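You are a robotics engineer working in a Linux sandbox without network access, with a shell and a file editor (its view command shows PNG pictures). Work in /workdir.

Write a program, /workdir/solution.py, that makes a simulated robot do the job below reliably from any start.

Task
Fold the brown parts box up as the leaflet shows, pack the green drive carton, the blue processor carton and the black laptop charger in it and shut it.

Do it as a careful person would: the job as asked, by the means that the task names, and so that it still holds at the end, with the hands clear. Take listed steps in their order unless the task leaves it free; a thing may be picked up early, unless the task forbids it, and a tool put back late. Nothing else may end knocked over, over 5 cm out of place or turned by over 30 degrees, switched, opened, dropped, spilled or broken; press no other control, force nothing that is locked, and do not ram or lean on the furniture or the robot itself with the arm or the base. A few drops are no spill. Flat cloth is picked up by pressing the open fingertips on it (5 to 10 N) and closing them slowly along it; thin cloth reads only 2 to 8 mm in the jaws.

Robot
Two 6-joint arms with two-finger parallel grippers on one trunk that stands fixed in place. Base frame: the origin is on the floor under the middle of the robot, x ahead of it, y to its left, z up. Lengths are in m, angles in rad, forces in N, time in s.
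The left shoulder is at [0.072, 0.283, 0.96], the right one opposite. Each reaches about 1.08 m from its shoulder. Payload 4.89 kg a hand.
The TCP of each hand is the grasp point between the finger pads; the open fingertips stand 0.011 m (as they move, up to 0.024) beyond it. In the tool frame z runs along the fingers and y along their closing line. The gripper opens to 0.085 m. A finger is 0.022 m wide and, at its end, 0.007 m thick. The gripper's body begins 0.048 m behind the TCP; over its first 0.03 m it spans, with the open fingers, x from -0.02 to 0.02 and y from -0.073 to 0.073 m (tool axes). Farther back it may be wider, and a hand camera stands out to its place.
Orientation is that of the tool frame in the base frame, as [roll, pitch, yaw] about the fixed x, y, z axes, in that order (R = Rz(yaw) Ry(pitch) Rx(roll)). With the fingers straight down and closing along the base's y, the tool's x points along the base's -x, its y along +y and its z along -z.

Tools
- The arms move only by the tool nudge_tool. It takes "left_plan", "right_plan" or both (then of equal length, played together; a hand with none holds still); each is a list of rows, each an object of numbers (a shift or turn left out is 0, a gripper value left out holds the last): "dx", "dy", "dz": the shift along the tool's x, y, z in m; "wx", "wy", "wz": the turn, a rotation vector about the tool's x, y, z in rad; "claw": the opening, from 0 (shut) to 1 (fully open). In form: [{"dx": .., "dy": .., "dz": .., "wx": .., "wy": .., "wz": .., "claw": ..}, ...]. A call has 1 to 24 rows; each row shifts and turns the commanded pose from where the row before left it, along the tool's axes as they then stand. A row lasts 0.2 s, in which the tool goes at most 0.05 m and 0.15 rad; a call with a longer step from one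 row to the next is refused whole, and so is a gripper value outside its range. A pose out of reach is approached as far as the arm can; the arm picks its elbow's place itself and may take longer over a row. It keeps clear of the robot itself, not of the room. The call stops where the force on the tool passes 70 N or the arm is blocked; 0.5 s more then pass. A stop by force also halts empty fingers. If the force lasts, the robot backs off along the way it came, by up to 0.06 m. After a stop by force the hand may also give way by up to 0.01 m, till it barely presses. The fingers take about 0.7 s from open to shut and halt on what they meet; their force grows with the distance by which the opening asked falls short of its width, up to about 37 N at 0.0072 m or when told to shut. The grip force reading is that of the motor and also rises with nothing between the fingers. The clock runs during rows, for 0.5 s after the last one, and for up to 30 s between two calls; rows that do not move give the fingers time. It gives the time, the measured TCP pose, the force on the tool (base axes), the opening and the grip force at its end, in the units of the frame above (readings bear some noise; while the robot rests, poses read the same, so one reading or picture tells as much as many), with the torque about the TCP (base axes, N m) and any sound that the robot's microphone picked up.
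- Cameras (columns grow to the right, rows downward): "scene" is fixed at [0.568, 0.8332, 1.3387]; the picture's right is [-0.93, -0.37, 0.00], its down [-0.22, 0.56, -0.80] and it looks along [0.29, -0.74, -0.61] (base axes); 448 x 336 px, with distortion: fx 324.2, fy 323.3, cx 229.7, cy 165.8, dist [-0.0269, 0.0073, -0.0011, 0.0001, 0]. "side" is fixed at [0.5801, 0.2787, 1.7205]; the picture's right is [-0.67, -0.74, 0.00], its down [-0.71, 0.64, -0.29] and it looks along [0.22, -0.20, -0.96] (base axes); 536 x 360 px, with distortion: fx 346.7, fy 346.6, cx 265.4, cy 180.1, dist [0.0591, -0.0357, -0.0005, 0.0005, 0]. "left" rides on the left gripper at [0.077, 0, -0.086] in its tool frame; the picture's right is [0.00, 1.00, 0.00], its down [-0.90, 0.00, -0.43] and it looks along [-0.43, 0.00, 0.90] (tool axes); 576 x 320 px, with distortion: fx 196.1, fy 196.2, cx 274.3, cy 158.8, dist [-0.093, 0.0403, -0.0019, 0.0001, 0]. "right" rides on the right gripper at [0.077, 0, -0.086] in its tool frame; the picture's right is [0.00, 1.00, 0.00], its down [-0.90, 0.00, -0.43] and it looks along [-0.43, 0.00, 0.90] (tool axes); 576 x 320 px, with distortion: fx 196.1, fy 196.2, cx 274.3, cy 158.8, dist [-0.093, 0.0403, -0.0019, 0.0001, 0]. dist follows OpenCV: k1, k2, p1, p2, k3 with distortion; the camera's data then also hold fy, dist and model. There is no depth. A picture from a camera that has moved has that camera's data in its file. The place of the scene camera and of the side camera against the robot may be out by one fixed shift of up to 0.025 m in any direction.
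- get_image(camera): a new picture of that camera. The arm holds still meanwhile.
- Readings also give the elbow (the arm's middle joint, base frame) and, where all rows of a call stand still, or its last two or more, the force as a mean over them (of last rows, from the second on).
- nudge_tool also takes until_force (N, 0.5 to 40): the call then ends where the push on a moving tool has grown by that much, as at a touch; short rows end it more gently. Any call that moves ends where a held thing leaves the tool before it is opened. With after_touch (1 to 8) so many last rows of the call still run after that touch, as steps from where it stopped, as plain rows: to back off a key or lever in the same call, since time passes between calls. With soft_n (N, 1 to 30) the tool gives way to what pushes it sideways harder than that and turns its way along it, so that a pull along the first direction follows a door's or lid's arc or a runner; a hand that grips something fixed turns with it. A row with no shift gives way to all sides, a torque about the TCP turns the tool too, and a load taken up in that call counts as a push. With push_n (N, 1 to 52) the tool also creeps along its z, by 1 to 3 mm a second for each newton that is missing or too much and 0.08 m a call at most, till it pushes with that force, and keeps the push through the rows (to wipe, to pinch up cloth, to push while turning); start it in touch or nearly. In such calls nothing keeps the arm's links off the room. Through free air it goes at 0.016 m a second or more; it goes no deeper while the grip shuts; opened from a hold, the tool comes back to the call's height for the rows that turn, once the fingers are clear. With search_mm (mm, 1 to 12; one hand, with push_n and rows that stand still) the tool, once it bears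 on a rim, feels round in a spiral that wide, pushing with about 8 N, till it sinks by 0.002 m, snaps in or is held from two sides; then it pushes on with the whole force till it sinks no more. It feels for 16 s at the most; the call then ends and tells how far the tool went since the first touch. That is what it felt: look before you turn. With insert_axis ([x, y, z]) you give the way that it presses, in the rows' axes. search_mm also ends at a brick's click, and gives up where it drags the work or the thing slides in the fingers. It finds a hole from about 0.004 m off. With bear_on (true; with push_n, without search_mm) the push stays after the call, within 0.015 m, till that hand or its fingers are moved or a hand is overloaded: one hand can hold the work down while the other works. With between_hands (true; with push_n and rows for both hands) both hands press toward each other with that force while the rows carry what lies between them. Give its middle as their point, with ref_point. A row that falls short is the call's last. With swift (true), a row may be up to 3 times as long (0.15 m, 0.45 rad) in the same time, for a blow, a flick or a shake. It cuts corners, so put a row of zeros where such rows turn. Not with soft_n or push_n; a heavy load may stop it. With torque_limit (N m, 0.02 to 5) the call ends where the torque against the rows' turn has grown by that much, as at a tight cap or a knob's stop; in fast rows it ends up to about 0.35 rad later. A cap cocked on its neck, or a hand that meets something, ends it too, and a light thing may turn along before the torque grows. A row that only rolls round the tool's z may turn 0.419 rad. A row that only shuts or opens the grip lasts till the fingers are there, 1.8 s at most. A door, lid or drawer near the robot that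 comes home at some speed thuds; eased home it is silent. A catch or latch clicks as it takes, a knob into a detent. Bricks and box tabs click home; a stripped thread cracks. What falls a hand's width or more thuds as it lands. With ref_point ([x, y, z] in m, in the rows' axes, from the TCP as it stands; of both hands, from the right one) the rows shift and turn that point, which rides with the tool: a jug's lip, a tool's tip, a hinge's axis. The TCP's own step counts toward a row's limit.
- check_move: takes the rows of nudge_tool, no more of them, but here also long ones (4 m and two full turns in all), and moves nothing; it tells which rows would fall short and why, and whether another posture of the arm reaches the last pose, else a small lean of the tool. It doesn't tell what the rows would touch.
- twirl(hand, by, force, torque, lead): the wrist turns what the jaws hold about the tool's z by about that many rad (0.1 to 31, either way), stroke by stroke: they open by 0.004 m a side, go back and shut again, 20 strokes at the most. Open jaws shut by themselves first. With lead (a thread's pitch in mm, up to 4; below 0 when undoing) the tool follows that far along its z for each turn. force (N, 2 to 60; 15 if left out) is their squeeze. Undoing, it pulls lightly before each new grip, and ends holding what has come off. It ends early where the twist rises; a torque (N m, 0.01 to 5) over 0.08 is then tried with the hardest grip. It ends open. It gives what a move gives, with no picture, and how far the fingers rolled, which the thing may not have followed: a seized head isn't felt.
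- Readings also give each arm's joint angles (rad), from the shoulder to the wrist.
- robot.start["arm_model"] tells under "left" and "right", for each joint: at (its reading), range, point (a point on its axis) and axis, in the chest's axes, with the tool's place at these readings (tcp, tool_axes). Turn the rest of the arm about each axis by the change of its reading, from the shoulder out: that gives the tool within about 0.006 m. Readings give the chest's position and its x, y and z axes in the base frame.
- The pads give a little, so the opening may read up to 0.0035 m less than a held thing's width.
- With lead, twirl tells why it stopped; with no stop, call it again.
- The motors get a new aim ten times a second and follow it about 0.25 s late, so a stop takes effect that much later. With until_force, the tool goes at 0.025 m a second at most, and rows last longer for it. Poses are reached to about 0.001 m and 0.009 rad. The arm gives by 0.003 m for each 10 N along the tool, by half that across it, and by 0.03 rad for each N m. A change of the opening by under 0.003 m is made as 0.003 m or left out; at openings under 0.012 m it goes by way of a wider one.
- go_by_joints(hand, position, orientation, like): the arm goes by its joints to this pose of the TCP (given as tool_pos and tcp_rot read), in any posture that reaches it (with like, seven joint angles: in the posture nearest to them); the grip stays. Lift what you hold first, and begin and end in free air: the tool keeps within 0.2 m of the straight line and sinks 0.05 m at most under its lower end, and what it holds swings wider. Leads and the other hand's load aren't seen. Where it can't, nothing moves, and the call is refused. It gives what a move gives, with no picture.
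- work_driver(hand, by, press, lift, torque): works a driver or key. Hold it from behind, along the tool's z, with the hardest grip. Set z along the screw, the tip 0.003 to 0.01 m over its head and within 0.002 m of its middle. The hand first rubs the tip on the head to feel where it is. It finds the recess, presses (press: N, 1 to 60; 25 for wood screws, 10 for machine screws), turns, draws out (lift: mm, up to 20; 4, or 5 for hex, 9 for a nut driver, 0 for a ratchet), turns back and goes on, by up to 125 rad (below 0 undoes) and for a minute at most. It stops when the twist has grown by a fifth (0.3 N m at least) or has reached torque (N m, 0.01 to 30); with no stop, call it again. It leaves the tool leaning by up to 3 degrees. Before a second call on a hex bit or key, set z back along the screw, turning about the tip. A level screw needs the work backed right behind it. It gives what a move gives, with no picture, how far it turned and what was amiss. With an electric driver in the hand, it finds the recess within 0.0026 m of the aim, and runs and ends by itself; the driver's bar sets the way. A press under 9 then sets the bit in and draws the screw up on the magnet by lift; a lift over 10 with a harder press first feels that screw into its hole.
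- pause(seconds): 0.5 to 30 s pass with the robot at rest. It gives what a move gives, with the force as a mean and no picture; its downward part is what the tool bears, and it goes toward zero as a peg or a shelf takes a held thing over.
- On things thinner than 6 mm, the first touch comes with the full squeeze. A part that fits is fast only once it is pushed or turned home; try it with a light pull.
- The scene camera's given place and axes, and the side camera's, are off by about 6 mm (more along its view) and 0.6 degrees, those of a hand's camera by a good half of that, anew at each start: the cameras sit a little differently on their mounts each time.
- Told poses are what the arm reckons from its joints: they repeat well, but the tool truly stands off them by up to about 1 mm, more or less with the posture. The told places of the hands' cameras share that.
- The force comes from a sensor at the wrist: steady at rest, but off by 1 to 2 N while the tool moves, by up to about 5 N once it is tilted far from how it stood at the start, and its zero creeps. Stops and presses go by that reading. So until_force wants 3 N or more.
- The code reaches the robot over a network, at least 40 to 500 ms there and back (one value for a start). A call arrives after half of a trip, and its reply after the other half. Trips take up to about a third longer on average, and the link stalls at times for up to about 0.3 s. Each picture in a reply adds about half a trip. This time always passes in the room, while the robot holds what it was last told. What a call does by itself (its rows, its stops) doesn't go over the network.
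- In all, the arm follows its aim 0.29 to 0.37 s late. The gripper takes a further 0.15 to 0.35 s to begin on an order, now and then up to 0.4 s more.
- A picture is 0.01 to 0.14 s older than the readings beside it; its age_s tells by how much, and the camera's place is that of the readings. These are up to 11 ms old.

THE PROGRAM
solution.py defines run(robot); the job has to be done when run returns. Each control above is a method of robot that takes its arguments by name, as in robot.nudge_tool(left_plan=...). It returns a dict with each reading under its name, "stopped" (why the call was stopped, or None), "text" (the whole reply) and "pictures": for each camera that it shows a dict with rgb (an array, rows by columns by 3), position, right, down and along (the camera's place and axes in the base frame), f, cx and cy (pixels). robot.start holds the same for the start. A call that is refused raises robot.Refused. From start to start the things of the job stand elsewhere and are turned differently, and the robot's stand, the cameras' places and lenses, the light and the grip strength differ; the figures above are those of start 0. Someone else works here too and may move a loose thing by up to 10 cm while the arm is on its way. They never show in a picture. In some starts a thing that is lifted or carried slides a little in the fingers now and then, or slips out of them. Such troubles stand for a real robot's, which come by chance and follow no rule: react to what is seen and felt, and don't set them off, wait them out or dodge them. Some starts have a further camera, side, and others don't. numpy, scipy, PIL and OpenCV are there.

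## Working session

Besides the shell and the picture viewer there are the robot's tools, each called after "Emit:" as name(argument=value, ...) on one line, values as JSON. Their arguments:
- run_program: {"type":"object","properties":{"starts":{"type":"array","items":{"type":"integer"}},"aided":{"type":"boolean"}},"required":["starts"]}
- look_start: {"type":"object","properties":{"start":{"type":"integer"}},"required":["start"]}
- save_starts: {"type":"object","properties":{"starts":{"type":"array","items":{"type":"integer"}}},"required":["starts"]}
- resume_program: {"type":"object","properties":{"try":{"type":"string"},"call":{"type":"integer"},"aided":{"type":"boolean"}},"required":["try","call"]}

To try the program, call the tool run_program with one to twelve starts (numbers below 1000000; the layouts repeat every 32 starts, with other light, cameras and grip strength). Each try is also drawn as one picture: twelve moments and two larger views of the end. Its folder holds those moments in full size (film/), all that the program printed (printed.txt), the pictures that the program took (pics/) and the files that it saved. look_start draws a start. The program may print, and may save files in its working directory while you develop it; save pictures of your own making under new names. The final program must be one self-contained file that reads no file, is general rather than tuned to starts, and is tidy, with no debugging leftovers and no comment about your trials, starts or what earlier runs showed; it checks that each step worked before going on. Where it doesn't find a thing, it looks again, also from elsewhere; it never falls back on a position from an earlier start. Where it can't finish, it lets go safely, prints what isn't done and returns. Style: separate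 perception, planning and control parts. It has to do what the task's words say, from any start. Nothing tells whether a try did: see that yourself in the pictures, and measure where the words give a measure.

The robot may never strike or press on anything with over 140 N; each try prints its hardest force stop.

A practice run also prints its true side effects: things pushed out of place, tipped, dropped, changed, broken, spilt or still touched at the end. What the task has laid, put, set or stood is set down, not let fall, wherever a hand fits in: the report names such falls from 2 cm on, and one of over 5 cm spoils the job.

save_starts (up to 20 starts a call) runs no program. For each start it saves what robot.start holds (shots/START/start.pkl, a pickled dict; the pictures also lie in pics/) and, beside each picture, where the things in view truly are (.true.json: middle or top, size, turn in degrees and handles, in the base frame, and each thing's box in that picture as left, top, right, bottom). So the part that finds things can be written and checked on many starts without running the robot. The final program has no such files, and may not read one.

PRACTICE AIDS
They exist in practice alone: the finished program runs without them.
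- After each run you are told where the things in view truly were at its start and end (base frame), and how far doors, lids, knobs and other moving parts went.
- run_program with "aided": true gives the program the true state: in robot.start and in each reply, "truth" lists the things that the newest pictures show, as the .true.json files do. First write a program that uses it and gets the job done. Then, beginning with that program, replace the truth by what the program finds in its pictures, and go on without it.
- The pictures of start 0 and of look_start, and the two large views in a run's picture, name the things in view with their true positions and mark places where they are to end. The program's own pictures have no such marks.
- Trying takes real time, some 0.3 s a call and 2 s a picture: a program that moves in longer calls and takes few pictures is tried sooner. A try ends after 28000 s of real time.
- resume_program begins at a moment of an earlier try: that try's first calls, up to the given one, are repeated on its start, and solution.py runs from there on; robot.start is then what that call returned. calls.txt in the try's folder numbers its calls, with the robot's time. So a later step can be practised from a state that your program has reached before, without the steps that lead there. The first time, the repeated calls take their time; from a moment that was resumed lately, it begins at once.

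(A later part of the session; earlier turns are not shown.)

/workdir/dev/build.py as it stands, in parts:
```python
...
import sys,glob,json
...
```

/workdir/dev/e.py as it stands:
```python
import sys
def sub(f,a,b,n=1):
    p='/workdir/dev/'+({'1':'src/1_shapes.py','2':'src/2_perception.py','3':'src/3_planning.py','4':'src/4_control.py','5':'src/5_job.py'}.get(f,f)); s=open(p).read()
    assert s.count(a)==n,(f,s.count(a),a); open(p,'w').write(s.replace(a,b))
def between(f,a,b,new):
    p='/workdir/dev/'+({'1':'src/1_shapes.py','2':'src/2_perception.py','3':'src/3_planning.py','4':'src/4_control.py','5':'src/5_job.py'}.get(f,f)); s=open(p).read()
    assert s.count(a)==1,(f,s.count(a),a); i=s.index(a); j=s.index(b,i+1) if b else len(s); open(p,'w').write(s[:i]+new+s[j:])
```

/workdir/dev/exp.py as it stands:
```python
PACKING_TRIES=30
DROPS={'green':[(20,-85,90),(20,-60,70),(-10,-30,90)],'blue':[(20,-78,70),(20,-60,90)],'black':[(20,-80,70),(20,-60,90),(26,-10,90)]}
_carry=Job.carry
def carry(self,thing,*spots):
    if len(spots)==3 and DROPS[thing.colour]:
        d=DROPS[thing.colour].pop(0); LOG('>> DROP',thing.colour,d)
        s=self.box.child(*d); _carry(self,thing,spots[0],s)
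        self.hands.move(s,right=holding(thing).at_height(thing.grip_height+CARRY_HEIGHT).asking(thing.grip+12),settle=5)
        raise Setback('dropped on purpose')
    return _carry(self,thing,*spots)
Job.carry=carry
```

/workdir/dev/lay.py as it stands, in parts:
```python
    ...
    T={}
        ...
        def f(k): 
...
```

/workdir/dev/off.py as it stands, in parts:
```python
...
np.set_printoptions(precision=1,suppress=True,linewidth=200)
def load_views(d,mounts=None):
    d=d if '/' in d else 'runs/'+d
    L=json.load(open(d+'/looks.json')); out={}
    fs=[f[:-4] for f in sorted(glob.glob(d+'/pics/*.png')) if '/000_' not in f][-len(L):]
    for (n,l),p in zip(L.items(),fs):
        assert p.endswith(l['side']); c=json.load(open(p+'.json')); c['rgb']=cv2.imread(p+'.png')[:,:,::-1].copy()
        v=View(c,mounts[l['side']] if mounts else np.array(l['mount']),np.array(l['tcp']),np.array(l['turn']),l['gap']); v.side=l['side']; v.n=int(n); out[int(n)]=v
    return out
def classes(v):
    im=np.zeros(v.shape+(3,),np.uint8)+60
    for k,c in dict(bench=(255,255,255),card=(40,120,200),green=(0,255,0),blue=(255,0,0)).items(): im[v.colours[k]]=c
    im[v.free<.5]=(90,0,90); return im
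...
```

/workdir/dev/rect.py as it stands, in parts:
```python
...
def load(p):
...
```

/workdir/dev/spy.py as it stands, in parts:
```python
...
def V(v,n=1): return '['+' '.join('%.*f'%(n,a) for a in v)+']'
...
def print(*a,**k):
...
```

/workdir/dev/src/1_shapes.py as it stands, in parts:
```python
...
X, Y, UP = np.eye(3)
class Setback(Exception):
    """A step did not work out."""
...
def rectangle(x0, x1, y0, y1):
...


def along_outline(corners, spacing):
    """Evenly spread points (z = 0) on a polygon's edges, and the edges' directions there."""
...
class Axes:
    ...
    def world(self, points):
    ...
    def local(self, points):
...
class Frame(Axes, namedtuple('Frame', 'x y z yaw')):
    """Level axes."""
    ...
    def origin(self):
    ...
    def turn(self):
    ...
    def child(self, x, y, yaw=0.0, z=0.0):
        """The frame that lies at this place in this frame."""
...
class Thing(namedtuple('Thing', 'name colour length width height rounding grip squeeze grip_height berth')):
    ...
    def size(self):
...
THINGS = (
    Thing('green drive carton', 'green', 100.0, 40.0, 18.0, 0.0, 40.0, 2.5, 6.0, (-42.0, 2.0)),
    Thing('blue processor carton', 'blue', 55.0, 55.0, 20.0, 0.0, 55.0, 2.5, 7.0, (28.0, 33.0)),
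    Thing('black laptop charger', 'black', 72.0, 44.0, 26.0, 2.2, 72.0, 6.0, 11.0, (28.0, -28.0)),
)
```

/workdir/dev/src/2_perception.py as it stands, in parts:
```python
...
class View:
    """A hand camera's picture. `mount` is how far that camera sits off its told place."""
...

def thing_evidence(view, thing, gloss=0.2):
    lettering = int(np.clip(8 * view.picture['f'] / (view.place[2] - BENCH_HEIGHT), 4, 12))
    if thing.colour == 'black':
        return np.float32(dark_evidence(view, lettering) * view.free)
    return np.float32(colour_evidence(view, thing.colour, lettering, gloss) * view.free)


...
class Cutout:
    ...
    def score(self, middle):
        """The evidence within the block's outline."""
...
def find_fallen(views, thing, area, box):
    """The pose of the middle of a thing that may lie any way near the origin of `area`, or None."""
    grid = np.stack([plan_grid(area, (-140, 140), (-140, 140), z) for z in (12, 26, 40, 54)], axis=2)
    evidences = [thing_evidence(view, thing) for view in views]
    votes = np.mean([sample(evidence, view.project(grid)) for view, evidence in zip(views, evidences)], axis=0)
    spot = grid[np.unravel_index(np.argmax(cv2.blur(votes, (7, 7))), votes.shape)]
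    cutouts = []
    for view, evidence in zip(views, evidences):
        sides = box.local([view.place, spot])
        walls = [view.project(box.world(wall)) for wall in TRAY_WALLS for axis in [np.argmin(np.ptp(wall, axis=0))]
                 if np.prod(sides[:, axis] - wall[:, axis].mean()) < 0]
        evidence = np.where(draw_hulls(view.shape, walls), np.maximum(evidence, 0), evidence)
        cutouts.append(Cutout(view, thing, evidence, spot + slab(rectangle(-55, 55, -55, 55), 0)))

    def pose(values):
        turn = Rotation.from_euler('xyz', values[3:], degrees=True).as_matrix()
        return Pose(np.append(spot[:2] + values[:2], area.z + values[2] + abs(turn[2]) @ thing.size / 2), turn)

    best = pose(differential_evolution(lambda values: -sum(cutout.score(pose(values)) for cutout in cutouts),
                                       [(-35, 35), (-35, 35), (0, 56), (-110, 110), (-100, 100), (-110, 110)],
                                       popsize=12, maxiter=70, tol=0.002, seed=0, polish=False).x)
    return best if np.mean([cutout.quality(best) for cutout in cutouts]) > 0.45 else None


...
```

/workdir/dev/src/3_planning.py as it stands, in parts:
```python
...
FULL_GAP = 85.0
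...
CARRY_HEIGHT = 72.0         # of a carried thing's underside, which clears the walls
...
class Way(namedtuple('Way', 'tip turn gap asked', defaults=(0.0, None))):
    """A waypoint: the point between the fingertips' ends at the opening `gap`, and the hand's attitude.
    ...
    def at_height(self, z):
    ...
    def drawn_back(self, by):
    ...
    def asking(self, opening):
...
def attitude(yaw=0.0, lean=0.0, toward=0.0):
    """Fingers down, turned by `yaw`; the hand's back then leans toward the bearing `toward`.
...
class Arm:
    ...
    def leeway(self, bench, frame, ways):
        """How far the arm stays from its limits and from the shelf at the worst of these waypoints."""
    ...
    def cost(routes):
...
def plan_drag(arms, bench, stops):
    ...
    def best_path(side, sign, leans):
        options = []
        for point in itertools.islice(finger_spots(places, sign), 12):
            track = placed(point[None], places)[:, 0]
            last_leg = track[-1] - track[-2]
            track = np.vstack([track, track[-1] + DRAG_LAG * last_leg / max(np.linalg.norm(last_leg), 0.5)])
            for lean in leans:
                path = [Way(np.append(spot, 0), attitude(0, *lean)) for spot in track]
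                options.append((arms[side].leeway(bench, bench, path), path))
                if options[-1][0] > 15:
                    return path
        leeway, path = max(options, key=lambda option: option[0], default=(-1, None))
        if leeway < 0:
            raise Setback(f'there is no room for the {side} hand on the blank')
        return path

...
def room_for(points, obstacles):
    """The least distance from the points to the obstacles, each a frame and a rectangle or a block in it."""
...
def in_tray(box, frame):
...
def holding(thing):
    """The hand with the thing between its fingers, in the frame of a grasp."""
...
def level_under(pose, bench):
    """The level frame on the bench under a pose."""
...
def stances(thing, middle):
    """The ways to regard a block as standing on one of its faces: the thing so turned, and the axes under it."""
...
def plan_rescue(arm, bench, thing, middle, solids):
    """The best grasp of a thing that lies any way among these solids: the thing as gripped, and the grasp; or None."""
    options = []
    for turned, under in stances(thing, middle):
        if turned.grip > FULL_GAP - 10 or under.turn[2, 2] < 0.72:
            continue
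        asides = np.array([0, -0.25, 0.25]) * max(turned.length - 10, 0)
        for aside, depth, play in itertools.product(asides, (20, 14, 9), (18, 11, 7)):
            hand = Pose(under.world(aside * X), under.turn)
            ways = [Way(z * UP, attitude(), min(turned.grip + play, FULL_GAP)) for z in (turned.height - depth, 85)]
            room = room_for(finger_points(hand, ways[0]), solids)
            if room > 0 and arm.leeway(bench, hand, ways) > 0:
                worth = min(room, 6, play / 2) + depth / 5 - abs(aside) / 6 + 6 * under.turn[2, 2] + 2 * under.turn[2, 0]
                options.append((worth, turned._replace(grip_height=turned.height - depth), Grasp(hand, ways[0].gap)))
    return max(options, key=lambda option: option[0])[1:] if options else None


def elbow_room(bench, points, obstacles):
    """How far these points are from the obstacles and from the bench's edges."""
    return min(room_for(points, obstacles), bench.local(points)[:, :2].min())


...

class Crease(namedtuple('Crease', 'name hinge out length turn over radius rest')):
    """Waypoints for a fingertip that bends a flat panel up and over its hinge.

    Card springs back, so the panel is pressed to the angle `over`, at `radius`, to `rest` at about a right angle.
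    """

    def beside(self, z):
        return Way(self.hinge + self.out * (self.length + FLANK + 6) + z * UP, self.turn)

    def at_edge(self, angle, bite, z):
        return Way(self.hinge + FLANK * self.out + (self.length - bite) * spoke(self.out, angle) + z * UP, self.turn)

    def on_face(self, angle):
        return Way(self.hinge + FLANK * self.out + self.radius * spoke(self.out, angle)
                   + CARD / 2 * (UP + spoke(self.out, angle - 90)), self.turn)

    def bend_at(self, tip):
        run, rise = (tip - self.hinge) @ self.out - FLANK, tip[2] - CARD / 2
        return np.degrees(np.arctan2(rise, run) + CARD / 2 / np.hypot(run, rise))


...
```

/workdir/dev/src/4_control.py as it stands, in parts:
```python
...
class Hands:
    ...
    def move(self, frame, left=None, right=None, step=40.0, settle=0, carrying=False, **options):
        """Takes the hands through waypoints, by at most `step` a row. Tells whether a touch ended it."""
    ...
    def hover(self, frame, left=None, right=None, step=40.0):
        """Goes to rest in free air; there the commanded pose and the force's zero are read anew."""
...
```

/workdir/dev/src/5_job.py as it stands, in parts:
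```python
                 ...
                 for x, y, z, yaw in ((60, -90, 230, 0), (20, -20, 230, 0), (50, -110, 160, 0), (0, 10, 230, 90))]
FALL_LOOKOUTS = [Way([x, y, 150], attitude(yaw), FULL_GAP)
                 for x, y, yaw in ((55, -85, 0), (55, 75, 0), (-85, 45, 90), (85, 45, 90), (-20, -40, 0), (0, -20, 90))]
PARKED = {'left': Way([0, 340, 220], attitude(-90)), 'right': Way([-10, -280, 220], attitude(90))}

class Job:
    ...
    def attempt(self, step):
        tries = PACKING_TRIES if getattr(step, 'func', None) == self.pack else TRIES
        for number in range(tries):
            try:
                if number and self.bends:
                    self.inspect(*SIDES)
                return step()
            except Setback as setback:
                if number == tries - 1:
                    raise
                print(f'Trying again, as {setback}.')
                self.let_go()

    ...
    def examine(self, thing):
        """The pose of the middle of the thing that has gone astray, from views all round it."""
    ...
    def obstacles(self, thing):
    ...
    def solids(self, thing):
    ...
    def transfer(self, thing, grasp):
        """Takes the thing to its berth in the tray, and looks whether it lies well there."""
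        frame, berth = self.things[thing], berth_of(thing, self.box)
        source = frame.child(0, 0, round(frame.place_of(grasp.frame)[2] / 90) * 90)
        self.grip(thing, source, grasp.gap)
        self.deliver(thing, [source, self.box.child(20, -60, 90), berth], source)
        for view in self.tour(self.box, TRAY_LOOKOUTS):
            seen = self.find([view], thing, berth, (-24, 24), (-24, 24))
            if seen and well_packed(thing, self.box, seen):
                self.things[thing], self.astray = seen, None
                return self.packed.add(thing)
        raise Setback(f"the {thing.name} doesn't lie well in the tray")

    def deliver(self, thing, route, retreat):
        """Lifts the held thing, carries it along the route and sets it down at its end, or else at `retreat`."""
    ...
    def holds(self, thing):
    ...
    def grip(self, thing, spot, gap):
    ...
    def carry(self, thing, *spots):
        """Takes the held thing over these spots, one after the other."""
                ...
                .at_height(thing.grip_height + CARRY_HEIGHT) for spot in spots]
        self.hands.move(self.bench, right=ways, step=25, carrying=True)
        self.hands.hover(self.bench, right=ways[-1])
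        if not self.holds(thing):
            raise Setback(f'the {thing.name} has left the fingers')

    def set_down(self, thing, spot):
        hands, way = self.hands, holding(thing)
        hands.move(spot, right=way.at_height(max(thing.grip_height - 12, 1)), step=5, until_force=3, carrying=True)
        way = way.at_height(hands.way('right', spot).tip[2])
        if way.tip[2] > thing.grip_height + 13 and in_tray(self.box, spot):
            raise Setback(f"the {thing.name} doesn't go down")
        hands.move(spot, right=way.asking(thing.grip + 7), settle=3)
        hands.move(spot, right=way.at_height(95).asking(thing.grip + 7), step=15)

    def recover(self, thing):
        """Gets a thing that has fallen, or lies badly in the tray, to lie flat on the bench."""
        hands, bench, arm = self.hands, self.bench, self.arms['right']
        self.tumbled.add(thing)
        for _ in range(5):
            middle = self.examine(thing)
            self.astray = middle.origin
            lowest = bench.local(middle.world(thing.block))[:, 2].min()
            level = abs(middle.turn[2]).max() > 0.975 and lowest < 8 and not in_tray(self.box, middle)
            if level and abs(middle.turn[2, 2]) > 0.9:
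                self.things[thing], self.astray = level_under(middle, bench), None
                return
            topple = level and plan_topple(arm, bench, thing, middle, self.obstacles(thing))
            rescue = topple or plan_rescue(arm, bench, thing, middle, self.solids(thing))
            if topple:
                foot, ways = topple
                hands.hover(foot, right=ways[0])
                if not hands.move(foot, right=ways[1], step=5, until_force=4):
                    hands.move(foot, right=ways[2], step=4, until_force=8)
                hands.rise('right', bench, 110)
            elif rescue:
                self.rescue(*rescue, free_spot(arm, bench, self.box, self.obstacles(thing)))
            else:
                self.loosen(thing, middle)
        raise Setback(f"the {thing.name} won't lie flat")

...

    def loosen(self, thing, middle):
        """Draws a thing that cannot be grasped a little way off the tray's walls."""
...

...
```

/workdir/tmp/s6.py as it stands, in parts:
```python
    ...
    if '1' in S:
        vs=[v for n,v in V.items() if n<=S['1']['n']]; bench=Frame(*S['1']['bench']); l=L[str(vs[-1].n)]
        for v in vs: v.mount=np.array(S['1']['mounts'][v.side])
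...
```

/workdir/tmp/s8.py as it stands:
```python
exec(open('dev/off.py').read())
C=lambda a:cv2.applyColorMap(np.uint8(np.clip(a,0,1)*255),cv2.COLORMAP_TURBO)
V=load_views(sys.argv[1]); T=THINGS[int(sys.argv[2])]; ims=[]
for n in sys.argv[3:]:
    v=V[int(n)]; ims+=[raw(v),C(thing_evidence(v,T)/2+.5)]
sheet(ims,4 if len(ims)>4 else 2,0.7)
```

```bash
cd /workdir && grep -E ">> DROP|fallen|^!!|== " runs/043_start7/log.txt | cut -c1-90 | awk '{printf "%s\n",$0}' | sed 's/Trying again, as //' | uniq -c | sed 's/^ *//' | head -150
```

```text
1 == 17 pack the green drive carton (t=0) bench [580.8 -220.0 740.1 0.1] box [635.6 115.1 74
1 !! the fingers don't get round the green drive carton.
1 >> DROP green (20, -85, 90)
1 !! dropped on purpose.
1    fallen green 4 [20 -105 42] tilt 43 true [20 -105 41] tilt 43 2.7s
1    fallen green 4 [122 -166 13] tilt 5 true [122 -165 9] tilt 0 2.6s
1 >> DROP green (20, -60, 70)
1 !! the thing slipped out of the fingers.
1    fallen green 4 [78 -113 12] tilt 9 true [78 -113 9] tilt 0 2.6s
1 >> DROP green (-10, -30, 90)
1 !! dropped on purpose.
1    fallen green 4 [-9 -29 38] tilt 34 true [-9 -29 38] tilt 33 3.6s
1    fallen green 2 [97 -258 20] tilt 1 true [101 -257 9] tilt 0 2.2s
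1    fallen green 2 [116 -259 28] tilt 4 true [125 -257 9] tilt 0 1.8s
1 !! the fingers don't get round the green drive carton.
1    fallen green 2 [115 -263 45] tilt 66 true [125 -258 9] tilt 0 2.3s
1 !! the fingers don't get round the green drive carton.
1    fallen green 2 [118 -261 30] tilt 11 true [125 -258 9] tilt 0 2.4s
1    fallen green 2 [116 -262 36] tilt 14 true [125 -258 9] tilt 0 2.5s
1    fallen green 2 [115 -263 38] tilt 14 true [125 -258 9] tilt 0 2.5s
1    fallen green 2 [118 -261 30] tilt 11 true [125 -258 9] tilt 0 2.2s
1    fallen green 2 [117 -261 33] tilt 60 true [125 -258 9] tilt 0 2.4s
1 !! the fingers don't get round the green drive carton.
1    fallen green 2 [116 -261 30] tilt 59 true [125 -258 9] tilt 0 2.3s
1 !! the fingers don't get round the green drive carton.
1    fallen green 2 [115 -262 38] tilt 14 true [125 -257 9] tilt 0 1.9s
1    fallen green 2 [118 -260 36] tilt 42 true [125 -257 9] tilt 0 1.7s
1 !! the fingers don't get round the green drive carton.
1    fallen green 2 [118 -264 29] tilt 57 true [125 -261 9] tilt 0 1.6s
1 !! the fingers don't get round the green drive carton.
1    fallen green 2 [116 -262 39] tilt 62 true [125 -258 9] tilt 0 1.8s
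1 !! the fingers don't get round the green drive carton.
1    fallen green 2 [116 -263 47] tilt 68 true [125 -257 9] tilt 0 2.2s
1 !! the fingers don't get round the green drive carton.
1    fallen green 2 [119 -261 31] tilt 11 true [125 -258 9] tilt 0 1.9s
1    fallen green 2 [118 -261 32] tilt 59 true [125 -258 9] tilt 0 2.3s
1 !! the fingers don't get round the green drive carton.
1    fallen green 2 [116 -259 23] tilt 7 true [125 -257 9] tilt 0 2.3s
1 == 18 pack the blue processor carton (t=1232) bench [580.8 -220.0 740.1 0.1] box [636.0 11
1 >> DROP blue (20, -78, 70)
1 !! dropped on purpose.
1    fallen blue 4 [1 -130 12] tilt 3 true [20 -79 82] tilt 0 3.0s
1 >> DROP blue (20, -60, 90)
1 !! dropped on purpose.
1    fallen blue 4 [20 -8 17] tilt 6 true [21 -8 13] tilt 0 2.1s
1    fallen blue 4 [73 -217 13] tilt 4 true [72 -217 10] tilt 0 2.3s
1 == 19 pack the black laptop charger (t=1374) bench [580.8 -220.0 740.1 0.1] box [636.2 116
1 >> DROP black (20, -80, 70)
1 !! dropped on purpose.
1    fallen black 4 [5 -183 16] tilt 5 true [4 -183 13] tilt 180 3.6s
1 >> DROP black (20, -60, 90)
1 !! dropped on purpose.
1    fallen black 4 [19 -44 30] tilt 80 true [21 -45 25] tilt 90 2.5s
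1    fallen black 4 [69 -217 24] tilt 87 true [68 -217 22] tilt 90 2.9s
1    fallen black 4 [119 -218 23] tilt 87 true [118 -218 22] tilt 90 2.8s
1    fallen black 4 [71 -218 23] tilt 88 true [70 -217 22] tilt 90 2.4s
1    fallen black 4 [120 -219 23] tilt 88 true [119 -219 22] tilt 90 2.8s
1 !! the black laptop charger won't lie flat.
1    fallen black 4 [71 -218 22] tilt 89 true [70 -217 22] tilt 90 3.1s
1    fallen black 4 [120 -217 23] tilt 88 true [119 -218 22] tilt 90 2.3s
1    fallen black 4 [69 -217 23] tilt 88 true [69 -216 22] tilt 90 3.2s
1    fallen black 4 [118 -217 23] tilt 86 true [117 -217 22] tilt 90 2.6s
1 !! the thing slipped out of the fingers.
1    fallen black 4 [17 -211 15] tilt 3 true [71 -217 93] tilt 85 2.1s
1 >> DROP black (26, -10, 90)
1 !! dropped on purpose.
1    fallen black 4 [24 -52 30] tilt 82 true [26 -49 25] tilt 90 2.4s
1    fallen black 4 [69 -214 23] tilt 88 true [68 -215 22] tilt 90 3.6s
1    fallen black 4 [118 -215 23] tilt 86 true [117 -215 22] tilt 90 3.2s
1    fallen black 4 [71 -217 23] tilt 88 true [70 -217 22] tilt 90 2.4s
1    fallen black 4 [120 -218 23] tilt 87 true [118 -217 22] tilt 90 3.1s
1 !! the black laptop charger won't lie flat.
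1    fallen black 4 [72 -217 23] tilt 88 true [70 -217 22] tilt 90 2.1s
1    fallen black 4 [121 -218 23] tilt 86 true [119 -218 22] tilt 90 2.9s
1    fallen black 4 [71 -216 23] tilt 87 true [69 -216 22] tilt 90 2.3s
1    fallen black 4 [120 -216 22] tilt 88 true [119 -216 22] tilt 90 2.4s
1    fallen black 4 [73 -217 24] tilt 87 true [71 -217 22] tilt 90 2.3s
1 !! the black laptop charger won't lie flat.
1    fallen black 4 [121 -218 23] tilt 87 true [120 -218 22] tilt 90 3.1s
1    fallen black 4 [71 -218 23] tilt 87 true [70 -217 22] tilt 90 2.9s
1    fallen black 4 [120 -218 23] tilt 86 true [119 -218 22] tilt 90 2.4s
1    fallen black 4 [70 -217 23] tilt 89 true [70 -216 22] tilt 90 2.4s
1    fallen black 4 [119 -217 23] tilt 88 true [118 -217 22] tilt 90 3.1s
1 !! the black laptop charger won't lie flat.
1    fallen black 4 [72 -217 23] tilt 88 true [71 -217 22] tilt 90 2.9s
1    fallen black 4 [121 -216 23] tilt 88 true [119 -216 22] tilt 90 3.0s
1    fallen black 4 [72 -216 23] tilt 87 true [71 -216 22] tilt 90 3.0s
1    fallen black 4 [120 -217 23] tilt 87 true [119 -217 22] tilt 90 2.7s
1    fallen black 4 [71 -216 23] tilt 89 true [70 -217 22] tilt 90 3.0s
1 !! the black laptop charger won't lie flat.
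1    fallen black 4 [120 -218 22] tilt 88 true [118 -218 22] tilt 90 2.8s
1    fallen black 4 [71 -217 23] tilt 88 true [70 -216 22] tilt 90 2.7s
1    fallen black 4 [119 -217 23] tilt 88 true [118 -217 22] tilt 90 3.3s
1    fallen black 4 [72 -217 23] tilt 88 true [70 -216 22] tilt 90 2.6s
1    fallen black 4 [120 -216 23] tilt 87 true [118 -216 22] tilt 90 3.2s
1 !! the black laptop charger won't lie flat.
1    fallen black 4 [69 -217 23] tilt 89 true [68 -217 22] tilt 90 2.6s
1    fallen black 4 [118 -218 23] tilt 89 true [116 -217 22] tilt 90 2.8s
1    fallen black 4 [72 -217 23] tilt 88 true [71 -217 22] tilt 90 2.9s
1    fallen black 4 [121 -217 23] tilt 87 true [119 -218 22] tilt 90 3.4s
1    fallen black 4 [70 -217 23] tilt 89 true [69 -217 22] tilt 90 3.1s
1 !! the black laptop charger won't lie flat.
1    fallen black 4 [121 -217 23] tilt 86 true [119 -218 22] tilt 90 3.3s
1    fallen black 4 [71 -217 23] tilt 88 true [69 -217 22] tilt 90 2.3s
1    fallen black 4 [120 -218 23] tilt 87 true [119 -219 22] tilt 90 3.0s
1 !! the thing slipped out of the fingers.
1    fallen black 3 [166 -190 13] tilt 1 true [166 -191 13] tilt 0 1.8s
1 !! the black laptop charger doesn't lie well in the tray.
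1    fallen black 4 [26 -28 23] tilt 4 true [28 -29 16] tilt 0 1.8s
1 !! the fingers don't get round the black laptop charger.
1    fallen black 4 [23 -28 21] tilt 5 true [24 -29 16] tilt 0 2.4s
1    fallen black 4 [75 -217 15] tilt 3 true [74 -217 13] tilt 0 2.3s
1 == end t=3157 Ls=90 Rs=91 Lfe=90 Rfe=90 Lbe=90 Rbe=90 fw=90 wt=82 iw=97 bw=34 lid=-1 flap=
```

```bash
cd /workdir && n=$(grep -n "doesn't lie well" runs/043_start7/log.txt | cut -d: -f1); sed -n "$((n-16)),$((n+26))p" runs/043_start7/log.txt | cut -c1-150; echo; grep -n -m1 -B8 -A22 "fallen green 4 \[-9" runs/043_start7/log.txt | cut -c1-160 | tail -24
```

```text
#1396 grip:485 R[121.6 -201.9 72.6]g85.1 
#1397 grip:486 R[120.4 -201.6 16.1]g85.1 
#1398 grip:487 R[120.8 -202.0 11.7]g72.5/21N 
#1399 deliver:467 R[120.4 -202.1 62.3][0.6 -0.6 -1.9]g72.0/21N black[119 -201 64 77 0] 
#1400 carry:498 R[27.6 -27.6 84.0][-0.1 -1.2 -1.8]g72.0/20N black[28 -28 85 -180 0] 
#1402 set_down:505 R[27.7 -27.7 14.4][0.9 0.3 1.5]g72.0/20N black[28 -29 16 -179 0] stopped in row 17 (right hand): touch ies on the row's line, as fa
#1403 set_down:509 R[27.7 -27.8 16.9][0.9 0.9 1.6]g79.5 
#1404 set_down:510 R[27.5 -27.6 100.2]g79.5 
#1405 look_from:58 R[59.5 -89.7 230.0][0.4 0.2 1.8]g85.1 
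   find black q [0.27] NONE
#1407 look_from:58 R[19.9 -20.0 230.0][0.2 1.2 -0.4]g85.1 
   find black q [0.60] NONE
#1409 look_from:58 R[51.0 -110.3 160.3][-0.8 -1.1 -0.3]g85.1 
   find black q [0.32] NONE
#1411 look_from:58 R[-0.3 10.7 229.6][1.1 0.9 0.3]g85.1 
   find black q [0.30] NONE
!! Trying again, as the black laptop charger doesn't lie well in the tray.
#1413 look_from:58 L[-0.1 200.0 220.5]g85.1 R[0.5 -110.8 200.0]g85.1 
   fit moved [0.3 0.1 0.1] true [-1.1 -1.1 -0.7] sup 0.96 ns=91 fs=91 front=90 back=33 nw=89 fw=87 0.4s
   fit moved [0.5 -0.1 0.1] true [-1.3 -0.9 -0.7] sup 0.51 floor=22 ns=99 fs=100 front=156 back=55 nw=89 fw=88 1.5s
#1416 pack:412 L[1.4 340.5 219.6][0.4 -1.4 0.6] 
#1417 look_from:58 R[81.8 -112.3 150.3]g85.1 
#1419 look_from:58 R[82.3 46.2 150.0]g85.1 
#1421 look_from:58 R[-57.1 17.3 151.5]g85.1 
#1423 look_from:58 R[112.7 17.2 149.7]g85.1 
   fallen black 4 [26 -28 23] tilt 4 true [28 -29 16] tilt 0 1.8s
#1425 grip:485 R[30.0 -23.4 102.8]g79.2 
#1426 grip:485 R[29.1 -23.9 79.5]g79.2 
#1427 grip:486 R[25.7 -28.3 29.0]g79.2 
#1428 grip:487 R[26.2 -28.1 26.8][0.8 0.2 3.2]g66.9 black[24 -29 16 -178 0] 
#1429 grip:490 R[26.3 -28.3 29.3]g78.7 
#1430 grip:491 R[29.0 -26.3 80.2][-0.3 0.8 -1.7]g78.7 
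!! Trying again, as the fingers don't get round the black laptop charger.
#1431 let_go:53 R[28.6 -26.5 124.3]g78.7 
#1432 inspect:93 R[28.6 -26.5 170.6]g78.7 
#1433 look_from:58 L[-0.7 198.6 219.5][-0.1 0.9 -1.0]g85.1 R[-0.3 -110.6 199.8]g85.1 
   fit moved [-0.3 0.0 -0.1] true [-0.8 -1.1 -0.6] sup 0.96 ns=91 fs=91 front=92 back=33 nw=89 fw=87 0.4s
   fit moved [-0.1 -0.3 -0.0] true [-1.0 -0.8 -0.7] sup 0.56 floor=31 ns=103 fs=108 front=101 back=64 nw=89 fw=87 1.4s
#1437 pack:412 L[-0.1 340.1 219.4] 
#1438 look_from:58 R[80.6 -113.5 148.6]g85.1 
#1440 look_from:58 R[81.6 47.1 150.5]g85.1 
#1442 look_from:58 R[-57.5 17.8 150.2]g85.1 
#1444 look_from:58 R[111.6 16.5 150.7]g85.1 

109-#332 look_from:58 R[77.0 13.4 149.8][-1.2 0.9 0.3]g85.1 
110:   fallen green 4 [-9 -29 38] tilt 34 true [-9 -29 38] tilt 33 3.6s
111-#334 grip:485 R[-6.6 -5.5 114.9]g58.5 
112-#335 grip:485 R[-7.3 -18.0 96.1]g58.5 
113-#336 grip:486 R[-9.3 -48.6 49.2][-1.0 1.5 0.3]g58.5 
114-#337 grip:487 R[-9.6 -50.2 46.0]g40.0/5N 
115-#338 deliver:467 R[-9.4 -49.9 94.9][-0.2 0.8 -0.9]g40.0/5N green[-9 -29 87 89 33] 
116-#339 carry:498 R[121.5 -257.3 74.8]g39.5/6N green[99 -257 78 179 3] 
117-#341 set_down:505 R[123.1 -257.5 4.3]g39.5/6N green[101 -257 9 179 0] stopped in row 15 (right hand): touch ies on the row's line, as far along as 
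118-#342 set_down:509 R[122.2 -256.9 5.4]g47.3 
119-#343 set_down:510 R[122.3 -257.1 96.3][-0.1 0.8 1.0]g47.3 
120-#344 look_from:58 R[37.0 -211.0 149.4]g85.1 
121-#346 look_from:58 R[101.9 -296.6 149.9][0.7 0.4 -1.4]g85.1 
122-   fallen green 2 [97 -258 20] tilt 1 true [101 -257 9] tilt 0 2.2s
123-#348 grip:485 R[94.5 -258.4 74.3][-0.8 -0.2 1.4]g58.5 
124-#349 grip:486 R[97.7 -258.4 13.8]g58.5 
125-#350 grip:487 R[97.8 -258.4 10.5]g39.5/4N 
126-#351 deliver:467 R[98.2 -258.0 61.2][1.8 -0.5 -1.2]g39.5/5N green[101 -258 60 179 0] 
127-#352 carry:498 R[122.9 -257.7 70.3]g39.5/4N green[126 -257 69 179 1] 
128-#354 set_down:505 R[123.7 -257.3 10.2]g39.5/6N green[126 -257 10 179 0] stopped in row 14 (right hand): touch ies on the row's line, as far along as 
129-#355 set_down:509 R[122.0 -257.2 11.7]g47.3 green[125 -257 9 179 0] 
130-#356 set_down:510 R[121.5 -257.2 95.9]g47.3 
131-#357 look_from:58 R[37.3 -210.3 149.6]g85.1 
132-#359 look_from:58 R[101.1 -296.7 149.7][-1.4 0.4 -0.7]g85.1 
```

```bash
cd /workdir && python3 tmp/s8.py 043_start7 2 1406 1408 1410 1412
```

```text
Traceback (most recent call last):
  File "/workdir/tmp/s8.py", line 3, in <module>
    V=load_views(sys.argv[1]); T=THINGS[int(sys.argv[2])]; ims=[]
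  File "<string>", line 10, in load_views
AssertionError
```

View /workdir/tmp/a.png

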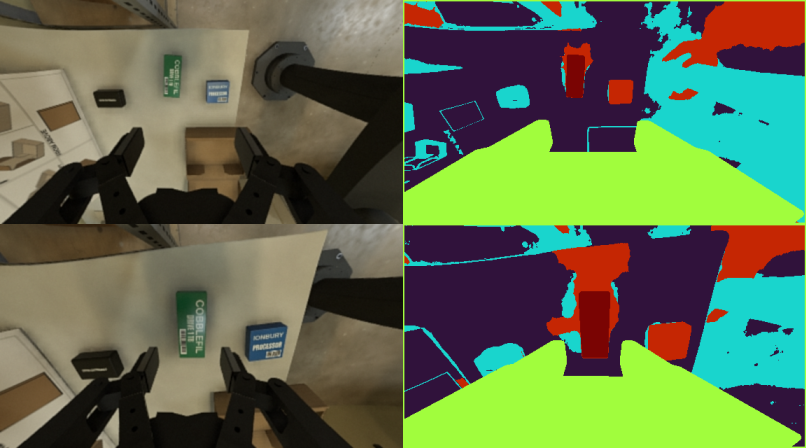

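```bash
cd /workdir && python3 - <<'E'
s=open('dev/off.py').read()
i=s.index('def load_views'); j=s.index('def classes')
s=s[:i]+'''class Lazy(dict):
    def __getitem__(s,n): return dict.__getitem__(s,n)()
    def items(s): return ((n,s[n]) for n in s)
def load_views(d,mounts=None):
    d=d if '/' in d else 'runs/'+d
    L=json.load(open(d+'/looks.json')); out=Lazy()
    fs=[f[:-4] for f in sorted(glob.glob(d+'/pics/*.png'),key=lambda f:(int(f.split('/')[-1].split('_')[0]),f)) if '/000_' not in f][-len(L):]
    def one(n,l,p):
        assert p.endswith(l['side']); c=json.load(open(p+'.json')); c['rgb']=cv2.imread(p+'.png')[:,:,::-1].copy()
        v=View(c,mounts[l['side']] if mounts else np.array(l['mount']),np.array(l['tcp']),np.array(l['turn']),l['gap']); v.side=l['side']; v.n=int(n); return v
    for (n,l),p in zip(L.items(),fs): out[int(n)]=partial(one,n,l,p)
    return out
'''+s[j:]
open('dev/off.py','w').write(s)
E
sed -i 's/vs=\[v for n,v in V.items() if n<=/vs=[V[n] for n in V if n<=/' tmp/s6.py
python3 tmp/s8.py 043_start7 2 1406 1408 1410 1412
```

```text
(no output)
```

View /workdir/tmp/a.png

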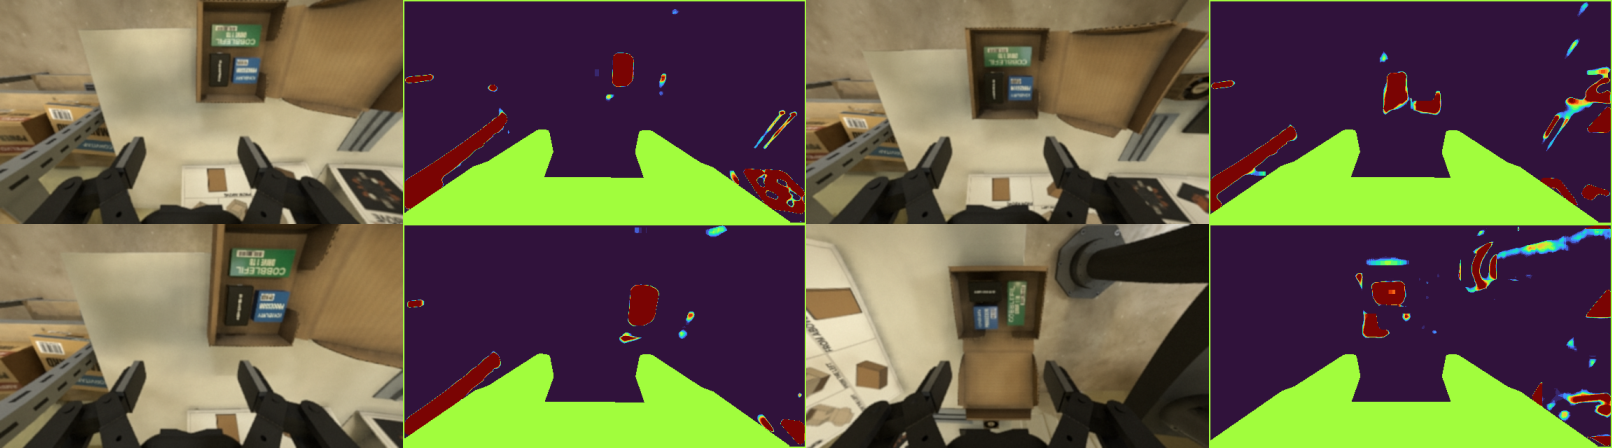

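```bash
cd /workdir/dev && PYTHONPATH=. python3 - <<'E'
from e import *
sub('5',"berth, (-24, 24), (-24, 24))","berth, (-68, 68), (-68, 68))")
between('5',"FALL_LOOKOUTS =","PARKED =",'''FALL_LOOKOUTS = [Way([x, y, 150], attitude(yaw), FULL_GAP) for x, y, yaw in (
    (55, -85, 0), (55, 75, 0), (-85, 45, 90), (85, 45, 90), (-20, -40, 0), (-20, 60, -90), (-60, 100, 0), (-100, -40, 0))]
''')
between('2',"    best = pose(differential_evolution","    return best if",'''    def cost(values):
        return (values[2] / 400 - 1) * sum(cutout.score(pose(values)) for cutout in cutouts)    # lower is likelier

    bounds = [(-35, 35), (-35, 35), (0, 56), (-110, 110), (-100, 100), (-110, 110)]
    best = pose(differential_evolution(cost, bounds, popsize=12, maxiter=70, tol=0.002, seed=0, polish=False).x)
''')
between('3',"def elbow_room","class Crease",'''def tipping(thing):
    """The hand's attitude for setting the thing down: aslant if it stands on edge, so that it tips onto a face."""
    return attitude(0, 42, -90) if thing.grip == thing.size.min() < thing.height else attitude()


def free_spot(arm, bench, box, thing, obstacles):
    """A roomy place in front of the tray, well within reach."""
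    def worth(spot):
        room = room_for(spot.world([[0, 0, 0], [0, -25, 0]]), obstacles)
        ways = [Way(100 * UP, attitude()), Way(20 * UP, tipping(thing))]
        return min(room, *bench.local(spot.origin)[:2], 40 + arm.leeway(bench, spot, ways), 75)

    spots = [bench.child(x, y) for x in np.arange(80.0, 220.0, 10) for y in np.arange(70.0, 420.0, 10)]
    return max((spot for spot in spots if box.local(spot.origin)[1] < 0), key=worth)


''')
sub('3',"""+ 6 * under.turn[2, 2] + 2 * under.turn[2, 0]
""","""+ 6 * under.turn[2, 2] + 2 * under.turn[2, 0]
                worth += 4 * (turned.grip == thing.height)
""")
between('5',"    def set_down","    def loosen",'''    def set_down(self, thing, spot):
        hands, way = self.hands, holding(thing)._replace(turn=tipping(thing))
        hands.hover(spot, right=way.at_height(thing.grip_height + CARRY_HEIGHT))
        if not self.holds(thing):
            raise Setback(f'the {thing.name} has left the fingers')
        hands.move(spot, right=way.at_height(max(thing.grip_height - 16, 1)), step=5, until_force=3, carrying=True)
        way = way.at_height(hands.way('right', spot).tip[2]).asking(thing.grip + (7 if in_tray(self.box, spot) else 20))
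        if way.tip[2] > thing.grip_height + 13 and in_tray(self.box, spot):
            raise Setback(f"the {thing.name} doesn't go down")
        hands.move(spot, right=way, settle=3)
        hands.move(spot, right=way.drawn_back(85), step=12)

    def recover(self, thing):
        """Gets a thing that has fallen, or lies badly in the tray, to lie flat on the bench."""
        bench, arm = self.bench, self.arms['right']
        self.tumbled.add(thing)
        for _ in range(5):
            middle = self.examine(thing)
            self.astray = middle.origin
            low = bench.local(middle.origin)[2] < thing.height / 2 + 9
            if low and abs(middle.turn[2, 2]) > 0.975 and not in_tray(self.box, middle):
                self.things[thing], self.astray = level_under(middle, bench), None
                return
            rescue = plan_rescue(arm, bench, thing, middle, self.solids(thing))
            if rescue:
                turned, grasp = rescue
                spot = free_spot(arm, bench, self.box, turned, self.obstacles(thing))
                self.grip(turned, grasp.frame, grasp.gap)
                self.deliver(turned, [level_under(grasp.frame, bench), spot], spot)
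            else:
                self.loosen(thing, middle)
        raise Setback(f"the {thing.name} won't lie flat")

''')
sub('5',"""        self.hands.hover(self.bench, right=ways[-1])
        if not self.holds(thing):
            raise Setback(f'the {thing.name} has left the fingers')
""","")
sub('3',"""    options = []
    for turned, under in stances(thing, middle):
        if turned.grip >""","""    options = []
    for turned, under in stances(thing, middle):
        if turned.grip >""")
E
cd ..; cat > tmp/s9.py <<'E'
exec(open('dev/off.py').read())
d=sys.argv[1]; V=load_views(d); F=json.load(open('runs/'+d+'/falls.json'))
for i in eval(sys.argv[2]):
    f=F[i]; T=THINGS[f['thing']]; box=Frame(*f['box']); p=find_fallen([V[n] for n in f['views']],T,Frame(*f['area']),box); b=f['truth']
    print(i,T.colour,len(f['views']),'NONE' if p is None else (box.local(p.origin).round(),round(np.degrees(np.arccos(abs(p.turn[2,2]))))),box.local(np.array(b['centre'])*1e3).round(),b['tilt'])
E
python3 tmp/s9.py 043_start7 "[0,2,3,4,5,6,7,11,12,14,16,18,-3,-2,25,26]"
```

```text
0 green 4 (array([  21., -106.,   41.]), 43) [  20. -105.   41.] 43
2 green 4 (array([  78., -113.,   13.]), 10) [  78. -113.    9.] 0
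3 green 4 (array([ -9., -29.,  38.]), 34) [ -9. -29.  38.] 33
4 green 2 (array([  86., -261.,   36.]), 63) [ 101. -257.    9.] 0
5 green 2 (array([ 115., -258.,   30.]), 37) [ 125. -257.    9.] 0
6 green 2 (array([ 115., -258.,   24.]), 19) [ 125. -258.    9.] 0
7 green 2 (array([ 118., -260.,   31.]), 21) [ 125. -258.    9.] 0
11 green 2 (array([ 117., -259.,   20.]), 11) [ 125. -258.    9.] 0
12 green 2 (array([ 116., -259.,   21.]), 12) [ 125. -258.    9.] 0
14 green 2 (array([ 118., -260.,   28.]), 59) [ 125. -257.    9.] 0
16 green 2 (array([ 116., -259.,   21.]), 13) [ 125. -258.    9.] 0
18 green 2 (array([ 119., -260.,   30.]), 20) [ 125. -258.    9.] 0
-3 black 4 (array([ 27., -28.,  22.]), 12) [ 28. -29.  16.] 0
-2 black 4 (array([ 23., -28.,  21.]), 11) [ 24. -29.  16.] 0
25 black 4 (array([ 20., -44.,  30.]), 80) [ 21. -45.  25.] 90
26 black 4 (array([  70., -217.,   23.]), 87) [  68. -217.   22.] 90
```

```bash
cd /workdir/dev && PYTHONPATH=. python3 - <<'E'
from e import *
sub('2',"def thing_evidence(view, thing, gloss=0.2):","def thing_evidence(view, thing, gloss=-0.05):")
sub('2',"""        return (values[2] / 400 - 1) * sum(cutout.score(pose(values)) for cutout in cutouts)    # lower is likelier
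""","""        middle = pose(values)
        return ((middle.origin[2] - area.z) / 300 - 1) * sum(cutout.score(middle) for cutout in cutouts)
""")
sub('2','''    """The pose of the middle of a thing that may lie any way near the origin of `area`, or None."""''','''    """The pose of the middle of a thing that may lie any way near the origin of `area`, or None.

    Of poses that look alike, the lowest is taken.
    """''')
E
cd ..; python3 tmp/s9.py 043_start7 "[0,2,3,4,5,6,7,11,12,-3,-2,25,26]"; python3 tmp/s8.py 043_start7 0 358 360
```

```text
0 green 4 (array([  21., -106.,   41.]), 43) [  20. -105.   41.] 43
2 green 4 (array([  78., -113.,   11.]), 3) [  78. -113.    9.] 0
3 green 4 (array([ -9., -29.,  38.]), 34) [ -9. -29.  38.] 33
4 green 2 (array([  97., -257.,   15.]), 6) [ 101. -257.    9.] 0
5 green 2 (array([ 117., -258.,   20.]), 11) [ 125. -257.    9.] 0
6 green 2 (array([ 115., -258.,   22.]), 12) [ 125. -258.    9.] 0
7 green 2 (array([ 118., -258.,   18.]), 9) [ 125. -258.    9.] 0
11 green 2 (array([ 117., -258.,   18.]), 10) [ 125. -258.    9.] 0
12 green 2 (array([ 116., -259.,   20.]), 12) [ 125. -258.    9.] 0
-3 black 4 (array([ 26., -27.,  20.]), 6) [ 28. -29.  16.] 0
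-2 black 4 (array([ 22., -28.,  20.]), 6) [ 24. -29.  16.] 0
25 black 4 (array([ 19., -43.,  28.]), 80) [ 21. -45.  25.] 90
26 black 4 (array([  70., -218.,   23.]), 88) [  68. -217.   22.] 90
```

View /workdir/tmp/a.png

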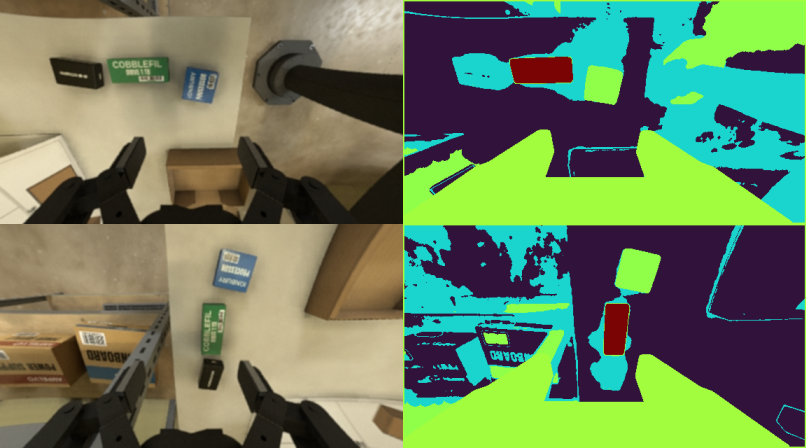

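```bash
cd /workdir/dev && PYTHONPATH=. python3 - <<'E'
from e import *
between('3',"    def worth(spot):","    spots = [bench.child(x, y) for x in np.arange(80",'''    needed = along_outline(rectangle(-0.7 * thing.length, 0.7 * thing.length, -55, 45), 12.0)[0]
    ways = [Way(100 * UP, attitude()), Way(20 * UP, tipping(thing))]

    def worth(spot):
        outline = spot.world(needed)
        return min(room_for(outline, obstacles), bench.local(outline)[:, :2].min(), arm.leeway(bench, spot, ways), 25)

''')
sub('3',"np.arange(80.0, 220.0, 10) for y in np.arange(70.0, 420.0, 10)]","np.arange(50.0, 230.0, 10) for y in np.arange(60.0, 420.0, 10)]")
sub('exp.py',"PACKING_TRIES=30","PACKING_TRIES=8")
between('exp.py',"DROPS={","_carry=Job","DROPS={'green':[(20,-60,70),(-10,-30,90)],'blue':[(20,-60,60),(0,-30,90)],'black':[(20,-60,90),(26,-5,90),(0,-40,70)]}\n")
E
cd ..; python3 dev/build.py 20 040_start13 17 exp
```

```text
resume 040_start13 call 237
```

Emit:
resume_program(try="040_start13", call=237, aided=true)

```text
start 13: the program ran to its end; ended at 1662 s after 533 calls; force stops 0; side effects: green drive carton was let fall 4 cm into its place; picture: runs/044_start13/film.png
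truly, at the start (base frame, m): brown parts box middle [0.77, 0.171, 0.741], turned -38.0 degrees; green drive carton middle [0.912, -0.074, 0.749], turned -28.0 degrees; brown parts box inside top [0.771, 0.173, 0.743], turned -38.0 degrees; blue processor carton middle [0.672, -0.025, 0.75], turned -38.0 degrees; black laptop charger middle [0.706, -0.123, 0.753], turned 149.0 degrees; brown parts box left back ear middle [0.739, 0.323, 0.741], turned to 0.0 degrees (shut 90.0, open 0.0); brown parts box left lid wing middle [0.809, 0.397, 0.741], turned to 0.0 degrees (shut 90.0, open 0.0); large fan rotor middle [0.96, -0.33, 0.961], turned to 0.0 degrees (shut 0.0, open 360.0); large case fan middle [0.96, -0.33, 0.96], turned -90.0 degrees; brown parts box left side middle [0.677, 0.243, 0.741], turned to 0.0 degrees (shut 90.0, open 0.0); brown parts box inner wall middle [0.673, 0.045, 0.741], turned to -0.0 degrees (shut 90.0, open 0.0); brown parts box wall top middle [0.69, 0.067, 0.741], turned to -0.0 degrees (shut 90.0, open 0.0); brown parts box right front ear middle [0.801, 0.019, 0.741], turned to -0.0 degrees (shut 90.0, open 0.0); brown parts box back wall middle [0.832, 0.253, 0.741], turned to -0.0 degrees (shut 90.0, open 0.0); dirty fan middle [0.71, 0.61, 0.752], turned -90.0 degrees; brown parts box lid middle [0.892, 0.33, 0.741], turned to 0.0 degrees (shut 90.0, open 0.0)
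truly, at the end (base frame, m): brown parts box middle [0.683, 0.139, 0.741], turned -1.0 degrees; green drive carton middle [0.672, 0.112, 0.778], turned 89.0 degrees; brown parts box inside top [0.683, 0.14, 0.743], turned -1.0 degrees; blue processor carton middle [0.672, -0.025, 0.75], turned -38.0 degrees; black laptop charger middle [0.706, -0.123, 0.753], turned 149.0 degrees; brown parts box wall top middle [0.681, 0.065, 0.793], turned to 81.0 degrees (shut 90.0, open 0.0); brown parts box inner wall middle [0.682, 0.069, 0.768], turned to 98.1 degrees (shut 90.0, open 0.0); brown parts box front wall middle [0.681, 0.062, 0.767], turned to 89.5 degrees (shut 90.0, open 0.0); brown parts box left side middle [0.591, 0.14, 0.767], turned to 90.4 degrees (shut 90.0, open 0.0); brown parts box right side middle [0.774, 0.137, 0.767], turned to 90.4 degrees (shut 90.0, open 0.0); brown parts box left front ear middle [0.619, 0.066, 0.767], turned to 89.6 degrees (shut 90.0, open 0.0); brown parts box right front ear middle [0.743, 0.064, 0.767], turned to 89.6 degrees (shut 90.0, open 0.0); brown parts box left back ear middle [0.621, 0.213, 0.767], turned to 90.6 degrees (shut 90.0, open 0.0); brown parts box right back ear middle [0.747, 0.211, 0.767], turned to 90.2 degrees (shut 90.0, open 0.0); brown parts box lid flap middle [0.687, 0.365, 0.871], turned to 81.1 degrees (shut 90.0, open 0.0); brown parts box back wall middle [0.685, 0.236, 0.756], turned to 35.3 degrees (shut 90.0, open 0.0)
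truly, parts that move: brown parts box left back ear turns from 90 (shut) to 0 (open) degrees: 0 at the start, -47.2 to 167.2 on the way, 90.6 at the end; brown parts box left lid wing turns from 90 (shut) to 0 (open) degrees: 0 at the start, -4.5 to 149.3 on the way, 89.2 at the end; large fan rotor turns from 0 (shut) to 360 (open) degrees: 0 at the start, 0 to 0 on the way, 0 at the end; brown parts box left side turns from 90 (shut) to 0 (open) degrees: 0 at the start, -2.5 to 151.4 on the way, 90.4 at the end; brown parts box inner wall turns from 90 (shut) to 0 (open) degrees: -0 at the start, -0 to 114.7 on the way, 98.1 at the end; brown parts box wall top turns from 90 (shut) to 0 (open) degrees: -0 at the start, -0 to 98.6 on the way, 81 at the end; brown parts box right front ear turns from 90 (shut) to 0 (open) degrees: -0 at the start, -53.1 to 163.5 on the way, 89.6 at the end; brown parts box back wall turns from 90 (shut) to 0 (open) degrees: -0 at the start, -0.1 to 87.1 on the way, 35.3 at the end
Trying again, as dropped on purpose.
Trying again, as dropped on purpose.
Trying again, as the green drive carton won't lie flat.
Trying again, as the green drive carton won't lie flat.
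Trying again, as the green drive carton won't lie flat.
Trying again, as the green drive carton won't lie flat.
Trying again, as the green drive carton won't lie flat.
STOPPED at 17 pack the green drive carton : the green drive carton won't lie flat
```

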